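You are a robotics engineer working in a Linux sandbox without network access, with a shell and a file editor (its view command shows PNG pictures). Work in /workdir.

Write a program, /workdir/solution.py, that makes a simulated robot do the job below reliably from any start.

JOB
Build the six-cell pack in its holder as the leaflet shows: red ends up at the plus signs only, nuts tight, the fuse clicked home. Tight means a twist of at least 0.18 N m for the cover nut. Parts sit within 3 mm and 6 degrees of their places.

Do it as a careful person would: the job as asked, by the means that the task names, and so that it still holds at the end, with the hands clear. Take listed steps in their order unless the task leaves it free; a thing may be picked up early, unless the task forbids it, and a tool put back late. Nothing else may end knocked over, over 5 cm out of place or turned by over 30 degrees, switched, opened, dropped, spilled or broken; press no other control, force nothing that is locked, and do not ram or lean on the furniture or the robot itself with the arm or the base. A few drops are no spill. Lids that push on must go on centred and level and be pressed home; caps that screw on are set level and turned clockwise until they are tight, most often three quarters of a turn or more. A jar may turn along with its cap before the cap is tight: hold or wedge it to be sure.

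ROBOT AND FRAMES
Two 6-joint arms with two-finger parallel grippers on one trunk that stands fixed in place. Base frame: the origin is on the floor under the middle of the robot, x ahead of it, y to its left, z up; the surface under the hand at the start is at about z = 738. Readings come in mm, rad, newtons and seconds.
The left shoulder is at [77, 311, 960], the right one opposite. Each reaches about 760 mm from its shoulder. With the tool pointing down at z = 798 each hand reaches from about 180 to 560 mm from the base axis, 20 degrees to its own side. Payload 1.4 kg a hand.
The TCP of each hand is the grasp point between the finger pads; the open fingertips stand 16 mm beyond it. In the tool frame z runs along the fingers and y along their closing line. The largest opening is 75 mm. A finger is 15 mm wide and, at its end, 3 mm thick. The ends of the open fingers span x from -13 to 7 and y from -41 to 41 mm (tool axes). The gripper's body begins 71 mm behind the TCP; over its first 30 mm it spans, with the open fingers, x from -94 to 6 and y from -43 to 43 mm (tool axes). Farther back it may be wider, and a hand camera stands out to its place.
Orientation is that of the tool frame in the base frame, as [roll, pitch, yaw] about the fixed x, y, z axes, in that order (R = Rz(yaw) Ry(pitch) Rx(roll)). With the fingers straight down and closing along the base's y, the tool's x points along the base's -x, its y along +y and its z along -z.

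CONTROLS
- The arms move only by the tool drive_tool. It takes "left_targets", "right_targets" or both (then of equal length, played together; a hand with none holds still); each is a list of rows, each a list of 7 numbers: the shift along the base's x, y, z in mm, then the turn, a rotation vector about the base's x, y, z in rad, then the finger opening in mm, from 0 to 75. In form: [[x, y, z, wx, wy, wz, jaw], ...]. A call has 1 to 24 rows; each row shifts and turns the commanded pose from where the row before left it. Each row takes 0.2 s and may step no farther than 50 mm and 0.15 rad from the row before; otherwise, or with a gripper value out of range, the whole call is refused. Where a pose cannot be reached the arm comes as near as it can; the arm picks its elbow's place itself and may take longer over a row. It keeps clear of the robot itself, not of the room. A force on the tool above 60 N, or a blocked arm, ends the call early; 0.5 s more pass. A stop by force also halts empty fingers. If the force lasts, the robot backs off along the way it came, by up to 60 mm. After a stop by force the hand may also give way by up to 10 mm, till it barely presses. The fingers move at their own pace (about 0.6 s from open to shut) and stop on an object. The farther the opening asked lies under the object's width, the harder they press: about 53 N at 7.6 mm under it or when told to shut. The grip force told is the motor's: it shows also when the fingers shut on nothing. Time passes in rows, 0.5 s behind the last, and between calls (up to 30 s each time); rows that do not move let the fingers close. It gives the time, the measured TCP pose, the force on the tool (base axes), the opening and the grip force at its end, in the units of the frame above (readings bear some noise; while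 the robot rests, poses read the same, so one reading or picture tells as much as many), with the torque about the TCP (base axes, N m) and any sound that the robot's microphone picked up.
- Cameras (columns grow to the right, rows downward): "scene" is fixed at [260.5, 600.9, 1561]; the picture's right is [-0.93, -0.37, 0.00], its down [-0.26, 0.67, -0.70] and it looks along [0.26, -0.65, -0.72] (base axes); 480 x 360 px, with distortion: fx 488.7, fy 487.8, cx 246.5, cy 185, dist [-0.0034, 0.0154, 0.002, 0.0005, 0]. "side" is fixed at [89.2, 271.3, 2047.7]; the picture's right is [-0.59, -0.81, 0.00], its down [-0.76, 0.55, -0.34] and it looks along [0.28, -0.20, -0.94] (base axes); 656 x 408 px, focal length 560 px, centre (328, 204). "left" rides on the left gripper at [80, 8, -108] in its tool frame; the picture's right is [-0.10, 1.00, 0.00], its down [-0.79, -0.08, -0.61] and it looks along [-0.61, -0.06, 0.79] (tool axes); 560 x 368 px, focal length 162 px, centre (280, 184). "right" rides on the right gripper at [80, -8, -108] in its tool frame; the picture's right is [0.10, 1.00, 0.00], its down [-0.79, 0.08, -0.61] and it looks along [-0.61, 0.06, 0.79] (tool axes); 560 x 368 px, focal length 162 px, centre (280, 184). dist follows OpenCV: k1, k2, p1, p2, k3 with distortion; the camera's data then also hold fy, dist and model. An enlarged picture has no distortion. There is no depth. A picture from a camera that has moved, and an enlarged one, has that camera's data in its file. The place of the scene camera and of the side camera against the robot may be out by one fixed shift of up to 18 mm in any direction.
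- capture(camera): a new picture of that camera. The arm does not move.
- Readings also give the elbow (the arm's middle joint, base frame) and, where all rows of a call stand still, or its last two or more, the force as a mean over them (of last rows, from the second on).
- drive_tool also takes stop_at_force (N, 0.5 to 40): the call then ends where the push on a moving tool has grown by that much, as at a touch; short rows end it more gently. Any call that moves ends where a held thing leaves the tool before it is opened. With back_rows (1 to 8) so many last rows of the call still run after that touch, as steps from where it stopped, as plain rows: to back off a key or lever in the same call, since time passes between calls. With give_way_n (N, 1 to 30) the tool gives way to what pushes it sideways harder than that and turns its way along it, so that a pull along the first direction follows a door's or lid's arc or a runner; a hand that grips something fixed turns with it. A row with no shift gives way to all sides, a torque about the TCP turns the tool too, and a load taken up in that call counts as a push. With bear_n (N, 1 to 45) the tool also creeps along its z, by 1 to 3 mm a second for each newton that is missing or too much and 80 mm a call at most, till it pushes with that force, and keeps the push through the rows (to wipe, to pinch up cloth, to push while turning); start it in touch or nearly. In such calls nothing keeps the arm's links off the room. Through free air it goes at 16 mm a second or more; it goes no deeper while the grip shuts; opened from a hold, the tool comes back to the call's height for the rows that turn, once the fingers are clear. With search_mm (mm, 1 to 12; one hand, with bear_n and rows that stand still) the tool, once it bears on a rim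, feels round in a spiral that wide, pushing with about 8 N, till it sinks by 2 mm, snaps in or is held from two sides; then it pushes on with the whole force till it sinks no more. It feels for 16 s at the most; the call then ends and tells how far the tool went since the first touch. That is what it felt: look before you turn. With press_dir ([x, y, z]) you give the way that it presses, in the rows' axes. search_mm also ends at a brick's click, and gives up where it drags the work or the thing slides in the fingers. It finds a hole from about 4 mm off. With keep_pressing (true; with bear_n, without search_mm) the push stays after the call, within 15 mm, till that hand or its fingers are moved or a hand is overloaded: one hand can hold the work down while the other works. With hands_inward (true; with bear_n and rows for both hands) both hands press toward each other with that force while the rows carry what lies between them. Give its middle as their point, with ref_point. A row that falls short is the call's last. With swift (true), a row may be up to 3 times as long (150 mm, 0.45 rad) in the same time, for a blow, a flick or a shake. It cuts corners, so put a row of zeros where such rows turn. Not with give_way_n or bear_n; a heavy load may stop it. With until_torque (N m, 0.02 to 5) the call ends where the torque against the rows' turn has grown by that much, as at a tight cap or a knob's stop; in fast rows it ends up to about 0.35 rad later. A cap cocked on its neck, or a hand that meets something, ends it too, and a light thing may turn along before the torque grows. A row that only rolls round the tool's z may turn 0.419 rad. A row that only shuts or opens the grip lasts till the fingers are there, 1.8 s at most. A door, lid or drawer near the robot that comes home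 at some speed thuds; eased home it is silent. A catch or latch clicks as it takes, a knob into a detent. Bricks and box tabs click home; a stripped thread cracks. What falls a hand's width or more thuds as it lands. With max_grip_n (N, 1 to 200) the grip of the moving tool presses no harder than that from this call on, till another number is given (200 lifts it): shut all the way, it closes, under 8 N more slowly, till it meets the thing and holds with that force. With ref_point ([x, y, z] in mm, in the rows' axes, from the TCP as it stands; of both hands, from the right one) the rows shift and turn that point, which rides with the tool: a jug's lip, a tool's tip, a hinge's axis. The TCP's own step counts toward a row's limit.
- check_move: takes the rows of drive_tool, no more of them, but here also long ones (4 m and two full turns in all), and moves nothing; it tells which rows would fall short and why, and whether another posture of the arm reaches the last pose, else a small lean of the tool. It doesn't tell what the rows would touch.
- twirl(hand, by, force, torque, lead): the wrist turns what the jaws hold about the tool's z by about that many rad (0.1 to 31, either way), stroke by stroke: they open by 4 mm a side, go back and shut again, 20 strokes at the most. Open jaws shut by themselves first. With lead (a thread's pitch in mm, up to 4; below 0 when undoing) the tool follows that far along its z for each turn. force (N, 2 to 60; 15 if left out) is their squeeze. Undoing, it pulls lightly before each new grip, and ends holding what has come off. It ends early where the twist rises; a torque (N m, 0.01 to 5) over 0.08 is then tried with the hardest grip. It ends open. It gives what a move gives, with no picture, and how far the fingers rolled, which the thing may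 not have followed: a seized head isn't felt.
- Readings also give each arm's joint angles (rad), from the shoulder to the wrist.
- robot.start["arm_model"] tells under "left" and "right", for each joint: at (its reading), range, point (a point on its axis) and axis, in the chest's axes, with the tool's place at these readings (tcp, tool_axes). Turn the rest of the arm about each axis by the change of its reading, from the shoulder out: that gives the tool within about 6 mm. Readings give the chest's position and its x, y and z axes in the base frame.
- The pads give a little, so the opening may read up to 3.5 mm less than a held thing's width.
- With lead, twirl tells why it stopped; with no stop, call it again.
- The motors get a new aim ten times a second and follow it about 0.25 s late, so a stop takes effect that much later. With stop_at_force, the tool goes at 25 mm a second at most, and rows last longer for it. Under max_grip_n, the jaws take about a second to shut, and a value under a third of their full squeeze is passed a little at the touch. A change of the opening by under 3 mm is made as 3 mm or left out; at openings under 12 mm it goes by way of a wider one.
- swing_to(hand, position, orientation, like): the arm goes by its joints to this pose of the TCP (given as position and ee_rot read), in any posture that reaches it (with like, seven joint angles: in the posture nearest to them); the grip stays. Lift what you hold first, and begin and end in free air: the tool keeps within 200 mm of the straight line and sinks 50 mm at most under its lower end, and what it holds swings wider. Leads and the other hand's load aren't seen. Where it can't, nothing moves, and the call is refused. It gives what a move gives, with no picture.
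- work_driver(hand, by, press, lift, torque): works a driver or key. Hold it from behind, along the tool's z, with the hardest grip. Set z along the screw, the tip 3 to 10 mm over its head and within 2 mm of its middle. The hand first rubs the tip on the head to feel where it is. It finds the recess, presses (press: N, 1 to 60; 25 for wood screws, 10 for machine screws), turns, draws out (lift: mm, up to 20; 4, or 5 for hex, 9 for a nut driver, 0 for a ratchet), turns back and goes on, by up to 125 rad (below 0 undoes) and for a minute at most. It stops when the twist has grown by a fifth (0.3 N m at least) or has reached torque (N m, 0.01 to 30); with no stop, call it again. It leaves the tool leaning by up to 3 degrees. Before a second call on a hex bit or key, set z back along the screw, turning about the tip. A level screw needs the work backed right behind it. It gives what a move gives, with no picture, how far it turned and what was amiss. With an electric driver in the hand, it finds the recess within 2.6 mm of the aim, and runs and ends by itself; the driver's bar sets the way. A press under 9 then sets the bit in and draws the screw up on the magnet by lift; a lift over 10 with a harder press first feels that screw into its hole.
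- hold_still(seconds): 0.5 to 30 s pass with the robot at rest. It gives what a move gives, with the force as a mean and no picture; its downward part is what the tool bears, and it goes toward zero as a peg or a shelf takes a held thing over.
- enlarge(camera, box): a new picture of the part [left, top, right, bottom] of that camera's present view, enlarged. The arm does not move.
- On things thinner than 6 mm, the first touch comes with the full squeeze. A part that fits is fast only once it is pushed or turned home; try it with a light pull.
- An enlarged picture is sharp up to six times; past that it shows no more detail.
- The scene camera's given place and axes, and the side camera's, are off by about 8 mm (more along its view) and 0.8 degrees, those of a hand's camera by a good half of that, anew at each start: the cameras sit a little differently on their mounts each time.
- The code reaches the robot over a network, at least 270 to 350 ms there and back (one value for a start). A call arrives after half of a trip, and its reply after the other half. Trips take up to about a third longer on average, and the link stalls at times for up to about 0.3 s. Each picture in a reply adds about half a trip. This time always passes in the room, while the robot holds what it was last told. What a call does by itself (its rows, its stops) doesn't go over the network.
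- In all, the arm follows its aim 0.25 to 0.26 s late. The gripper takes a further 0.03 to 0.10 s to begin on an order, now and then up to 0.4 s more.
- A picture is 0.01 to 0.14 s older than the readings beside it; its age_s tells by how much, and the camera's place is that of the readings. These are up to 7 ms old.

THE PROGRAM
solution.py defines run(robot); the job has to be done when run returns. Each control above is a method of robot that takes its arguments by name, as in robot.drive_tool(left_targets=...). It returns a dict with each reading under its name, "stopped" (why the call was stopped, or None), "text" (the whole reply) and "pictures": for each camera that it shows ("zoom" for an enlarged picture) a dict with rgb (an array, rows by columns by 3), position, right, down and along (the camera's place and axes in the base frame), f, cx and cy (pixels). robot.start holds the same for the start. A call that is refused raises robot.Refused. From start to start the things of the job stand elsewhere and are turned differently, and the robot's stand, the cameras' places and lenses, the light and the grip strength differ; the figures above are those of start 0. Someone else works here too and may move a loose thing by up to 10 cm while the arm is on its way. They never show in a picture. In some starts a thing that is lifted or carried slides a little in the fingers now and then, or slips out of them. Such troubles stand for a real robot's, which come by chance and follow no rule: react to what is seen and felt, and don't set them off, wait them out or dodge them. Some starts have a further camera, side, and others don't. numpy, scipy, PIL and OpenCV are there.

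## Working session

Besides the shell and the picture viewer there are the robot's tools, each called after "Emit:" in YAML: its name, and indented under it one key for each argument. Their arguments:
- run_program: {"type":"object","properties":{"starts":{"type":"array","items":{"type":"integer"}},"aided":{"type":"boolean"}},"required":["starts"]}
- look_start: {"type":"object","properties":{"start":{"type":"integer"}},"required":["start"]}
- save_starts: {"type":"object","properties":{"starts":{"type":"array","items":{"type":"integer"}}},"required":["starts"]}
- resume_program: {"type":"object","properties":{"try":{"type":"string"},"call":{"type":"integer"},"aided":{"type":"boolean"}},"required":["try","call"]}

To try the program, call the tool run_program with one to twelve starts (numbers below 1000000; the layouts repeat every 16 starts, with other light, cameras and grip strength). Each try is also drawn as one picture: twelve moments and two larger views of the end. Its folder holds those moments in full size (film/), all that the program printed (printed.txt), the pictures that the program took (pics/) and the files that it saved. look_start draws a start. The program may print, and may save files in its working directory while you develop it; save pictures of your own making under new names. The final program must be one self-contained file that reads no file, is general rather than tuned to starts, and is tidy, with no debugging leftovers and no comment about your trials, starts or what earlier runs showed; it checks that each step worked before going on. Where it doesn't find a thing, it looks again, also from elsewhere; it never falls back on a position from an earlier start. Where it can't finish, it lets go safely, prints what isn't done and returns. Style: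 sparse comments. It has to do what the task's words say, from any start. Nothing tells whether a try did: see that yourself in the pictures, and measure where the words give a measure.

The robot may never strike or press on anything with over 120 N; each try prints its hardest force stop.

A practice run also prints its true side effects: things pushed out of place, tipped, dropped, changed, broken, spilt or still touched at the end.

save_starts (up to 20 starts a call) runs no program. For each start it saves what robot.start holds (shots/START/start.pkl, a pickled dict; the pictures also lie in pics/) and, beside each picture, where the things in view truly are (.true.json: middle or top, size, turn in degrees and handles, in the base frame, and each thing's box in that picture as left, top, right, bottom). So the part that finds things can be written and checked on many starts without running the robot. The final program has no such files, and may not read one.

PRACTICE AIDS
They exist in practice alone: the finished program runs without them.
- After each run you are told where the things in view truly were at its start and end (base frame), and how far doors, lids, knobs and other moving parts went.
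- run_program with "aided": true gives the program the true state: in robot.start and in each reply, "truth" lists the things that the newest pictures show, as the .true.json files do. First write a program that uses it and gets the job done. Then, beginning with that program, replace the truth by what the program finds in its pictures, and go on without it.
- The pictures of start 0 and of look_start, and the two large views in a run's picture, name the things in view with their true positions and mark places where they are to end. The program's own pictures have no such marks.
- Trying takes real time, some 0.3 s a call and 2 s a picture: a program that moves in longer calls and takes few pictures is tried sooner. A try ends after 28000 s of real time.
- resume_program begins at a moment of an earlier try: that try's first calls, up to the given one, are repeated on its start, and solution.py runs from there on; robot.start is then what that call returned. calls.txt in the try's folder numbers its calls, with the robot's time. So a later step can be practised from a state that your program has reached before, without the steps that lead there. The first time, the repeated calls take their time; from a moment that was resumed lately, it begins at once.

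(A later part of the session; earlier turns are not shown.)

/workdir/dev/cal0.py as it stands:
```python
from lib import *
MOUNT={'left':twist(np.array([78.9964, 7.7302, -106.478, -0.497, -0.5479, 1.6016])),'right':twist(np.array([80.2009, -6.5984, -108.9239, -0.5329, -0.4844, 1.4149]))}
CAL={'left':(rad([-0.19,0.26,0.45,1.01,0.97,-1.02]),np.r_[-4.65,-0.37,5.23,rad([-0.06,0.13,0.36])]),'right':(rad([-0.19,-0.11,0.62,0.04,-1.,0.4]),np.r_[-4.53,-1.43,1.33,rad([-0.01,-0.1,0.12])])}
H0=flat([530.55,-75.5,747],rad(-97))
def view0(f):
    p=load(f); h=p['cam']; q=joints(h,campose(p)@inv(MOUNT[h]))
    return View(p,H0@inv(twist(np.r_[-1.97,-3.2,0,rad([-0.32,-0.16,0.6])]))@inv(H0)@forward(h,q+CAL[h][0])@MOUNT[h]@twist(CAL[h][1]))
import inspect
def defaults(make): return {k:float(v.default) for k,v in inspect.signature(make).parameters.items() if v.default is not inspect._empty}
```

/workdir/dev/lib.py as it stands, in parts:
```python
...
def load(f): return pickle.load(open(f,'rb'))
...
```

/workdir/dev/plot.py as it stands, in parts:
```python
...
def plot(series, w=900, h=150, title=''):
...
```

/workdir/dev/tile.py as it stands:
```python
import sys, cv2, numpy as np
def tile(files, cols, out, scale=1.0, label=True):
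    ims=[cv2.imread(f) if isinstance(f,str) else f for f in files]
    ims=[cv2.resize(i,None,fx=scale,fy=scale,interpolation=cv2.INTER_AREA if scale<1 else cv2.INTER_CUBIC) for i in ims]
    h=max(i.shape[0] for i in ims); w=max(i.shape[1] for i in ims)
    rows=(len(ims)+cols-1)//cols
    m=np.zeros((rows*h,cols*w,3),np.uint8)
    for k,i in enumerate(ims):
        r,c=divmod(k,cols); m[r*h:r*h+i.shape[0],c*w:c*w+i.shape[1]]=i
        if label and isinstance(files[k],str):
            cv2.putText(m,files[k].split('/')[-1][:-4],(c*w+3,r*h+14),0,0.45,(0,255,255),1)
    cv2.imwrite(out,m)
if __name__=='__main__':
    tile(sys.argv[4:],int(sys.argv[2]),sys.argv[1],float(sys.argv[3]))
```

```bash
cd /workdir; cat > dev/layouts.py <<'E'
import json,glob
def things(n):
    out={}
    for f in glob.glob(f'/workdir/shots/{n}/pics/*.true.json'):
        for t in json.load(open(f))['things']:
            out[(t['name'],tuple(t['centre']))]=t
    return list(out.values())
if __name__=='__main__':
  for n in range(16):
    ts=things(n)
    print(n,'; '.join(f"{t['name'].split()[-1] if 'block' not in t['name'] else t['name'][0]+'blk'} {int(t['centre'][0])},{int(t['centre'][1])},{int(t['centre'][2])} y{int(t['yaw'])}"+(f" t{t['tilt']}" if t['tilt'] else '') for t in sorted(ts,key=lambda t:t['name'])))
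E
python dev/layouts.py
```

```text
0 cblk 480,179,751 y0; case 530,-80,795 y-97; board 298,-80,742 y0; nut 429,-84,744 y43; nut 461,-161,744 y156; fblk 466,58,747 y-97; cover 569,-236,772 y86; fuse 398,-25,743 y-121 t90; cell 355,91,773 y73; cell 462,180,779 y180 t180; cell 426,180,779 y180; cell 534,179,779 y180 t180; cell 637,9,773 y-22; cell 570,179,779 y180 t180
1 cblk 513,293,758 y9; case 561,51,802 y-85; board 457,-188,749 y116; nut 482,-67,751 y-143; nut 550,-72,751 y95; fblk 470,172,754 y-85; cover 660,14,778 y104; fuse 354,63,749 y25 t90; cell 343,159,780 y-117; cell 495,290,786 y-171 t180; cell 385,183,780 y-81; cell 566,301,786 y-171 t180; cell 683,177,780 y89; cell 602,307,786 y-171 t180
2 cblk 493,241,746 y-11; case 506,21,790 y-96; board 383,-232,737 y105; nut 318,36,739 y7; nut 467,-119,739 y-180; fblk 440,158,742 y-96; cover 623,-262,767 y-98; fuse 259,89,738 y13 t90; cell 329,263,744 y70 t90; cell 475,244,774 y169 t180; cell 285,232,768 y-142; cell 546,230,774 y169 t180; cell 368,343,768 y79; cell 581,223,774 y169 t180
3 cblk 542,264,743 y0; case 529,59,787 y-92; board 315,-6,734 y-129; nut 446,-33,736 y126; nut 481,-87,736 y141; fblk 483,190,739 y-96; cover 457,-262,763 y76; fuse 512,191,739 y-29 t84; cell 415,414,765 y-156; cell 524,263,771 y-180 t180; cell 367,138,765 y40; cell 596,264,771 y-180 t180; cell 632,341,765 y-129; cell 632,264,771 y-180 t180
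4 cblk 486,294,750 y5; case 507,75,794 y-85; board 346,-27,741 y73; nut 480,-53,743 y-138; nut 520,-144,743 y17; fblk 415,196,746 y-85; cover 630,134,770 y37; fuse 330,88,741 y51 t90; cell 354,223,772 y-7; cell 468,292,778 y-175 t180; cell 325,304,747 y90 t90; cell 540,299,778 y-175 t180; cell 517,359,772 y93; cell 576,302,778 y-175 t180
5 
6 
7 cblk 507,93,747 y0; case 505,-126,791 y-90; board 334,-79,738 y-65; nut 513,-254,740 y25; nut 503,-392,740 y-83; fblk 426,4,743 y-90; cover 388,-240,767 y118; fuse 297,16,738 y74 t90; cell 509,186,769 y-63; cell 489,94,775 y180 t180; cell 427,164,769 y-46; cell 561,93,775 y180 t180; cell 610,171,769 y109; cell 597,93,775 y180 t180; nut 343,797,740 y-90; antenna 460,698,777 y-90
8 board 421,-33,746 y87; nut 628,-126,748 y27; nut 526,-184,748 y72; cover 469,-314,776 y-115; fuse 485,-30,747 y28 t90; cell 438,266,777 y-130; cell 561,208,783 y-179 t180; cell 543,297,777 y48; cell 633,209,783 y-179 t180; cell 443,108,777 y21; cell 669,210,783 y-179 t180
9 case 548,-140,789 y-95; board 358,-176,736 y173; nut 584,-272,738 y-161; nut 547,-358,738 y167; fblk 480,-4,741 y-95; cover 663,-62,765 y131; fuse 344,-59,736 y-110 t90; cell 470,75,773 y178; cell 541,72,773 y178 t180; cell 409,112,767 y104; cell 613,70,773 y178 t180; cell 550,138,767 y-98; cell 649,68,773 y178 t180; antenna 568,685,775 y-95
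10 cblk 523,286,758 y-2; board 669,-171,749 y-114; nut 478,-148,751 y77; nut 547,-250,751 y-80; fblk 440,198,754 y-92; cover 656,15,779 y102; fuse 445,76,754 y144 t81; cell 385,91,780 y112; cell 505,286,786 y178 t180; cell 319,215,780 y152; cell 577,284,786 y178 t180; cell 609,188,780 y-144; cell 613,283,786 y178 t180
11 cblk 534,109,748 y0; case 509,-101,792 y-93; board 362,-155,739 y-56; nut 418,-256,741 y55; nut 455,-352,741 y65; fblk 436,32,744 y-93; cover 618,-136,768 y-96; fuse 541,39,739 y0 t90; cell 300,87,770 y-2; cell 516,109,776 y180 t180; cell 534,211,770 y4; cell 588,109,776 y180 t180; cell 632,-38,770 y175; cell 624,108,776 y180 t180; antenna 501,724,778 y-93
12 
13 cblk 475,344,743 y-14; case 515,78,787 y-85; board 469,-233,734 y30; nut 479,-97,736 y63; nut 610,-145,736 y-160; fblk 424,200,739 y-85; cover 631,66,764 y117; fuse 451,86,741 y50 t73; cell 388,366,771 y166; cell 457,349,771 y166 t180; cell 331,167,765 y-85; cell 527,331,771 y166 t180; cell 539,232,765 y9; cell 562,323,771 y166 t180
14 cblk 556,257,756 y5; case 569,34,800 y-86; board 355,135,747 y-143; nut 471,-22,749 y40; nut 587,-203,749 y-144; fblk 479,157,752 y-86; cover 670,145,776 y-68; fuse 387,179,756 y91 t108; cell 331,293,778 y117; cell 538,255,784 y-175 t180; cell 381,253,778 y-29; cell 609,261,784 y-175 t180; cell 536,322,778 y-127; cell 645,264,784 y-175 t180
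15 board 363,-25,739 y36; nut 512,-129,741 y-54; nut 613,-232,741 y-35; cover 489,-319,768 y85; fuse 369,115,739 y-97 t90; cell 321,119,770 y12; cell 514,182,776 y-178 t180; cell 323,211,770 y146; cell 586,185,776 y-178 t180; cell 597,92,770 y-57; cell 622,186,776 y-178 t180; antenna 499,793,778 y-90
```

View /workdir/out/m_scene0.png

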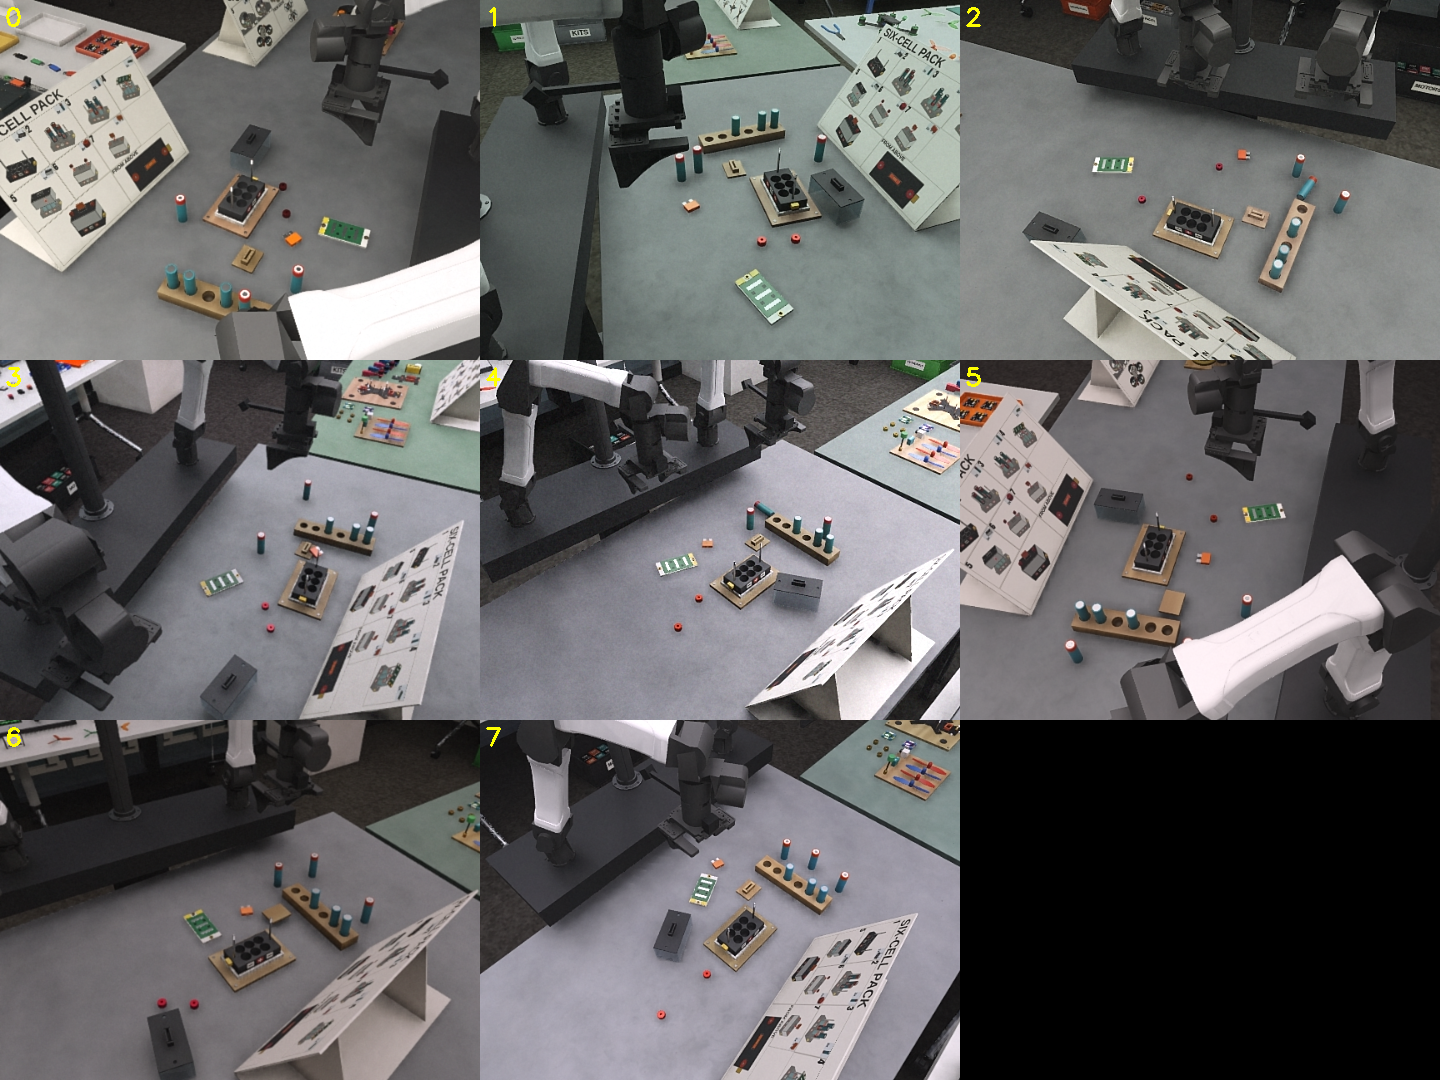

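```bash
cd /workdir; cat solution.py; cat dev/steps.py; cat dev/armerr.py; head -c 1500 runs/007_start3/calls.txt; python -c "
import pickle
s=pickle.load(open('shots/0/start.pkl','rb'))
print(s['text'][:2500])
print(s.keys())
"
```

```text
import sys; sys.path.insert(0,'/workdir/dev')
from arm0 import *
def run(robot):
    g=Rig(robot); tr={t['name']:t for t in robot.start['truth']}
    c=np.array(tr['cell case']['centre']); c[2]-=30
    park={'left':tool((250,400,950),10,0),'right':tool((250,-400,950),-10,0)}
    rng=np.random.default_rng(1); data=[]
    for h in ('left','right'):
        for o in SIDE: g.go(o,park[o])
        T=tool(c+(-25,25*SIDE[h],100),0,38); g.go(h,T); p=g.shot(h,None,'full'); box=box_for(p,cube(c,[50,80,20]),6)
        q0=ik(h,T); q=q0.copy(); v=np.zeros(6)
        for i in range(70):
            if i%5==0: v=rng.normal(size=6)*np.array([1,1,1.5,3,3,4])*0.0016*rng.choice([0.5,1,3])-0.15*(q-q0)
            g.play(h,[fk(h,q),fk(h,q+v)]); q=q+v; r1=g.r
            g.shot(h,box,'case'); data.append((h,q.copy(),g.n-1))
    pickle.dump(data,open('data.pkl','wb'))
from cal0 import *
R=sys.argv[1]+'/'; data=load(R+'data.pkl'); T0=flat([529.2,63.5,739],rad(-92)); shape=HOLDER+CASE
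out={}
for h in SIDE:
    rows=[]; T=None
    for hh,qc,k in data:
        if hh!=h: continue
        p=load(R+f's{k:03d}.pkl'); v=View(p,campose(p)); d=p['read']
        oth=[(fingers(75),v.T@inv(MOUNT[h]),4)]
        f=locate(v,shape,[T0],spread(8,3,T0,v.T),60,oth,keep=1) if T is None else refine([v],shape,T,spread(8,3,T0,v.T),oth)
        T=f.T; qr=joints(h,pose(d[h+'_position'],Rotation.from_euler('xyz',d[h+'_ee_rot']).as_matrix())); qp=joints(h,v.T@inv(MOUNT[h])); qt=joints(h,T0@inv(T)@v.T@inv(MOUNT[h]))
        rows.append(np.r_[qc,qr,qp,qt,f.score])
    out[h]=np.array(rows)
pickle.dump(out,open('out/steps.pkl','wb'))
from lib import *
from scipy.optimize import least_squares
for s in (0,1,2):
    d=load(f'shots/{s}/start.pkl')
    for h in SIDE:
        T=pose(d[h+'_position'],Rotation.from_euler('xyz',d[h+'_ee_rot']).as_matrix()); M=inv(T)@campose(d['pictures'][h]); print(h,M[:3,3],np.round(rotvec(M),4).tolist())
dims,ids,Ts=load('out/case.pkl'); R='runs/004_start0/'
D={'left':[],'right':[]}; Ms={'left':[],'right':[]}
for k,T in zip(ids,Ts):
    p=load(R+f's{k:03d}.pkl'); h=p['cam']
    if h not in SIDE: continue
    d=p['read']; Tt=pose(d[h+'_position'],Rotation.from_euler('xyz',d[h+'_ee_rot']).as_matrix()); Ms[h].append(untwist(inv(Tt)@campose(p)))
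    D[h].append((campose(p),inv(T)@campose(p),k))
M={h:twist(np.mean(Ms[h],0)) for h in SIDE}
for h in SIDE: print(h,np.round(untwist(M[h]),4).tolist(), np.std(Ms[h],0))
def grav(h,q):
    L=links(h,q); m=[0,0,1.4,1.0,0.45,0.35,0.75]; 
    com=[None,None,apply(L[1],(0,0,132)),apply(L[2],(122,0,55)),apply(L[3],(20,0,-50)),apply(L[4],(0,0,-10)),apply(L[5],(0,0,-80))]
    s=SIDE[h]; ax=[-s*EZ,EY,EY,EY,s*EX,s*EZ]; tau=np.zeros(6)
    for j in range(6):
        for k in range(max(j+1,2),7): tau[j]+=np.cross(com[k]-L[j][:3,3],-9.81*m[k]*EZ)@(L[j][:3,:3]@ax[j])/1000
    return tau
Q={h:[joints(h,c@inv(M[h])) for c,_,_ in D[h]] for h in SIDE}
H0=flat([530.55,-75.5,747],rad(-97))
for mode in (0,1,2):
  def model(v,h,i):
    o=v[6+24*(h=='left'):][:24]; q=Q[h][i]; dq=o[:6].copy()
    if mode>0: dq+=o[12:18]*grav(h,q)
    if mode>1 and i>0: dq+=o[18:24]*np.sign(q-Q[h][i-1])
    return forward(h,q+dq)@M[h]@twist(o[6:12])
  def res(v,pr=True):
    H=H0@twist(v[:6]); r=[]
    for h in SIDE:
        for i,(c,m,k) in enumerate(D[h]):
            e=untwist(inv(model(v,h,i)@inv(M[h]))@H@m@inv(M[h])); r.append(np.r_[e[:3],np.degrees(e[3:])])
    if not pr: return np.array(r)
    return np.r_[(np.array(r)/[.5,.5,.5,.15,.15,.15]).ravel(),v/np.r_[.5,.5,.5,.001,.001,.005,np.tile(np.r_[[.03]*6,4,4,4,.008,.008,.008,[.01]*6,[.005]*6],2)]]
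  s=least_squares(res,np.zeros(54),x_scale='jac'); r=res(s.x,False)
  print('mode',mode,'rms',np.sqrt((r**2).mean(0)),'H',s.x[:3],np.degrees(s.x[3:6]))
  for h in SIDE:
    o=s.x[6+24*(h=='left'):][:24]; print(' ',h,'off',np.degrees(o[:6]),'cam',o[6:9],np.degrees(o[9:12]),'comp',np.degrees(o[12:18]),'bl',np.degrees(o[18:]))
  if mode==1: print(np.c_[r,np.vstack([[grav(h,q)[1:5] for q in Q[h]] for h in SIDE])])
1 1.9 s drive_tool
2 3.1 s drive_tool
3 6.9 s drive_tool
4 7.2 s capture
5 8.4 s drive_tool
6 8.7 s enlarge
7 9.9 s drive_tool
8 10.2 s enlarge
9 11.4 s drive_tool
10 11.6 s enlarge
11 12.8 s drive_tool
12 13.1 s enlarge
13 14.2 s drive_tool
14 14.5 s enlarge
15 15.7 s drive_tool
16 16.0 s enlarge
17 17.1 s drive_tool
18 17.4 s enlarge
19 18.6 s drive_tool
20 18.9 s enlarge
21 20.0 s drive_tool
22 20.3 s enlarge
23 21.5 s drive_tool
24 21.8 s enlarge
25 22.9 s drive_tool
26 23.2 s enlarge
27 24.4 s drive_tool
28 24.6 s enlarge
29 25.8 s drive_tool
30 26.1 s enlarge
31 27.2 s drive_tool
32 27.5 s enlarge
33 28.7 s drive_tool
34 29.0 s enlarge
35 30.1 s drive_tool
36 30.4 s enlarge
37 31.6 s drive_tool
38 31.9 s enlarge
39 33.1 s drive_tool
40 33.4 s enlarge
41 34.5 s drive_tool
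42 34.8 s enlarge
43 36.0 s drive_tool
44 36.2 s enlarge
45 37.4 s drive_tool
46 37.7 s enlarge
47 38.9 s drive_tool
48 39.2 s enlarge
49 40.3 s drive_tool
50 40.6 s enlarge
51 41.8 s drive_tool
52 42.0 s enlarge
53 43.2 s drive_tool
54 43.5 s enlarge
55 44.7 s drive_tool
56 45.0 s enlarge
57 46.1 s drive_tool
58 46.4 s enlarge
59 47.6 s drive_tool
60 47.9 s enlarge
61 49.1 s drive_tool
62 49.4 s enlarge
63 50.5 s drive_tool
64 50.8 s enlarge
65 51.9 s drive_tool
66 52.2 s enlarge
67 53.4 s drive_tool
68 53.7 s enlarge
69 54.9 s drive_tool
70 55.1 s enlarge
71 56.3 s drive_tool
72 56.6 s enlarge
73 57.8 s drive_tool
74 58.0 s enlarge
75 59.2 s drive_tool
76 59.5 s enlarge
77 60.6 s drive_tool
78 60.9 s time: 0.0
left_position: [261.2, 465.4, 970.3]
left_ee_rot: [3.128, 0.0, -3.14]
left_contact_force: [-0.2, -0.4, -1.0]
left_torque: [-0.02, 0.0, -0.01]
left_width: 75.0
left_grip_force: 0.0
left_joint angles: [-0.586, 0.084, 0.0, 1.777, 1.272, 1.583, -0.585]
left_elbow: [94.9, 323.1, 1223.0]
right_position: [293.9, -158.3, 972.0]
right_ee_rot: [3.138, -0.002, 3.14]
right_contact_force: [0.2, 0.1, -0.2]
right_torque: [0.01, 0.02, 0.01]
right_width: 75.0
right_grip_force: 0.0
right_joint angles: [0.469, 0.152, 0.0, 1.695, 1.297, 1.566, 0.471]
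right_elbow: [113.1, -273.1, 1221.0]
chest position: [-0.0, 0.0, 959.9]
chest axes: [[1.0, -0.0002, 0.0], [0.0002, 1.0, 0.0], [0.0, 0.0, 1.0]]
dict_keys(['stopped', 'text', 'time', 'left_position', 'left_ee_rot', 'left_contact_force', 'left_torque', 'left_width', 'left_grip_force', 'left_joint angles', 'left_elbow', 'right_position', 'right_ee_rot', 'right_contact_force', 'right_torque', 'right_width', 'right_grip_force', 'right_joint angles', 'right_elbow', 'chest position', 'chest axes', 'pictures', 'arm_model'])
```

```bash
cd /workdir; cat dev/plot.py; cat > /tmp/a.py <<'E'
import sys; sys.path.insert(0,'/workdir/dev')
from lib import *
from plot import plot
o=load('/workdir/out/steps.pkl')
S=[]
for h in ('left',):
    r=o[h]; qc,qr,qp,qt=r[:,:6],r[:,6:12],r[:,12:18],r[:,18:24]
    for j in range(6):
        S.append([1000*(qc[:,j]-qc[0,j]),1000*(qp[:,j]-qc[0,j]),1000*(qt[:,j]-qt[:,j].mean()+qp[:,j].mean()-qc[0,j])])
cv2.imwrite('/workdir/out/a.png',plot(S)) if False else None
import inspect; print(inspect.signature(plot))
for j in range(6):
    r=o['left']; print(j,np.round(1000*np.diff(r[:31,j]),1)[::5],'\n',np.round(1000*(r[1:31,j]-r[1:31,12+j]),1))
E
python /tmp/a.py
```

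```text
import numpy as np, cv2
def plot(series, w=900, h=150, title=''):
    im=np.full((h,w,3),255,np.uint8); lo=min(np.min(s) for s in series); hi=max(np.max(s) for s in series)+1e-9
    cols=[(0,0,0),(0,0,255),(0,160,0),(255,0,0),(0,160,255),(200,0,200)]
    for s,c in zip(series,cols):
        pts=np.c_[np.linspace(5,w-5,len(s)),h-5-(np.array(s)-lo)/(hi-lo)*(h-10)]
        cv2.polylines(im,[(pts*16).astype(np.int32)],False,c,1,cv2.LINE_AA,4)
    cv2.putText(im,f'{title} {lo:.2f}..{hi:.2f}',(5,14),0,0.45,(0,0,0),1); cv2.rectangle(im,(0,0),(w-1,h-1),(180,180,180))
    return im
(series, w=900, h=150, title='')
0 [ 0.3  2.6 -2.4 -0.3 -0.4 10. ] 
 [-1.2  0.7  0.6  0.2  0.9  1.1  2.4 -0.7 -0.6 -1.3 -2.3 -2.  -2.3 -3.1 -1.3  1.5 -0.2 -2.1  1.1  2.5 -0.4  0.1  0.4  0.1  4.5  0.6  0.3 -1.  -0.7 -4. ]
1 [ 0.7  1.3 -2.2 -0.  -0.5  3.7] 
 [13.1 14.7 15.  13.4  9.7 10.8 11.8 12.   9.1  7.4  5.4  3.6  1.1 -0.7  4.1  3.6  3.9  3.8  5.4  4.7  4.3  4.5  6.9  4.7  9.7 11.6 15.4 17.6 15.6  8.3]
2 [ 0.4  1.8 -0.2  0.1 -1.   4. ] 
 [-13.7 -13.4 -12.9 -13.5  -7.2  -5.7  -7.9  -5.7  -4.1  -4.5  -5.   -4.8  -4.5  -6.2  -7.9  -9.7 -11.4  -8.7  -9.9 -10.6 -10.3 -12.3 -15.9 -13.1 -12.6 -10.7  -9.9 -13.  -11.3 -11.7]
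3 [-3.1  2.8  0.5  2.3 -0.8 -8.6] 
 [6.3 4.2 0.8 5.5 1.5 2.4 3.6 6.1 3.3 4.1 0.1 2.6 1.1 2.6 4.8 6.  9.7 1.8 4.1 3.1 0.3 5.6 8.4 5.7 7.6 6.5 1.8 2.8 2.5 6. ]
4 [  2.2   6.2  -7.7  -7.   14.9 -30.2] 
 [ 5.6  8.2 10.2  4.1  8.7  7.1  9.8  2.2 -0.6  1.6 -1.9  0.1  2.5 -5.1  2.2  5.  -2.3 -2.5  5.   9.7  4.8  6.1  8.   3.8  4.2 -2.6 -5.2 -4.5  1.4  2. ]
5 [  1.4 -15.2   5.3   0.3  -1.   10.1] 
 [-1.6 -0.1  1.2 -0.1 -5.  -2.4 -4.6 -4.4 -9.8 -1.8  0.8 -1.9  3.5  4.6  3.5  2.5 -0.4 -2.   1.4 -1.9 -0.4 -1.1 -2.7 -1.8  3.8 -0.1 -1.3 -2.2 -0.6 -2.8]
```

```bash
cd /workdir; ls runs/006_start0/*.png; python dev/tile.py out/a.png 3 0.9 $(ls runs/006_start0/s0*.png | head -12); python -c "
import pickle
for n in range(16):
    s=pickle.load(open(f'shots/{n}/start.pkl','rb'))
    print(n,{c:(p['rgb'].shape[:2],round(p['f']),'dist' in p) for c,p in s['pictures'].items()})
"
```

```text
runs/006_start0/film.png
runs/006_start0/s000.png
runs/006_start0/s001.png
runs/006_start0/s002.png
runs/006_start0/s003.png
runs/006_start0/s004.png
runs/006_start0/s005.png
runs/006_start0/s006.png
runs/006_start0/s007.png
runs/006_start0/s008.png
runs/006_start0/s009.png
runs/006_start0/s010.png
runs/006_start0/s011.png
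0 {'scene': ((360, 480), 489, True), 'right': ((368, 560), 162, False), 'left': ((368, 560), 162, False), 'side': ((408, 656), 560, False)}
1 {'scene': ((360, 480), 409, True), 'right': ((368, 560), 162, False), 'left': ((368, 560), 162, False), 'side': ((408, 656), 480, False)}
2 {'scene': ((360, 480), 384, True), 'right': ((368, 560), 162, False), 'left': ((368, 560), 162, False), 'side': ((408, 656), 560, False)}
3 {'scene': ((360, 480), 383, True), 'right': ((368, 560), 162, False), 'left': ((368, 560), 162, False), 'side': ((408, 656), 534, False)}
4 {'scene': ((360, 480), 489, True), 'right': ((368, 560), 162, False), 'left': ((368, 560), 162, False), 'side': ((408, 656), 410, False)}
5 {'scene': ((360, 480), 464, True), 'right': ((368, 560), 162, False), 'left': ((368, 560), 162, False), 'side': ((408, 656), 560, False)}
6 {'scene': ((360, 480), 423, True), 'right': ((368, 560), 162, False), 'left': ((368, 560), 162, False), 'side': ((408, 656), 560, False)}
7 {'scene': ((360, 480), 368, True), 'right': ((368, 560), 162, False), 'left': ((368, 560), 162, False), 'side': ((408, 656), 494, False)}
8 {'scene': ((360, 480), 489, True), 'right': ((368, 560), 162, False), 'left': ((368, 560), 162, False), 'side': ((408, 656), 475, False)}
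9 {'scene': ((360, 480), 489, True), 'right': ((368, 560), 162, False), 'left': ((368, 560), 162, False), 'side': ((408, 656), 396, False)}
10 {'scene': ((360, 480), 489, True), 'right': ((368, 560), 162, False), 'left': ((368, 560), 162, False), 'side': ((408, 656), 502, False)}
11 {'scene': ((360, 480), 489, True), 'right': ((368, 560), 162, False), 'left': ((368, 560), 162, False), 'side': ((408, 656), 560, False)}
12 {'scene': ((360, 480), 423, True), 'right': ((368, 560), 162, False), 'left': ((368, 560), 162, False), 'side': ((408, 656), 502, False)}
13 {'scene': ((360, 480), 416, True), 'right': ((368, 560), 162, False), 'left': ((368, 560), 162, False), 'side': ((408, 656), 424, False)}
14 {'scene': ((360, 480), 489, True), 'right': ((368, 560), 162, False), 'left': ((368, 560), 162, False), 'side': ((408, 656), 560, False)}
15 {'scene': ((360, 480), 403, True), 'right': ((368, 560), 162, False), 'left': ((368, 560), 162, False), 'side': ((408, 656), 560, False)}
```

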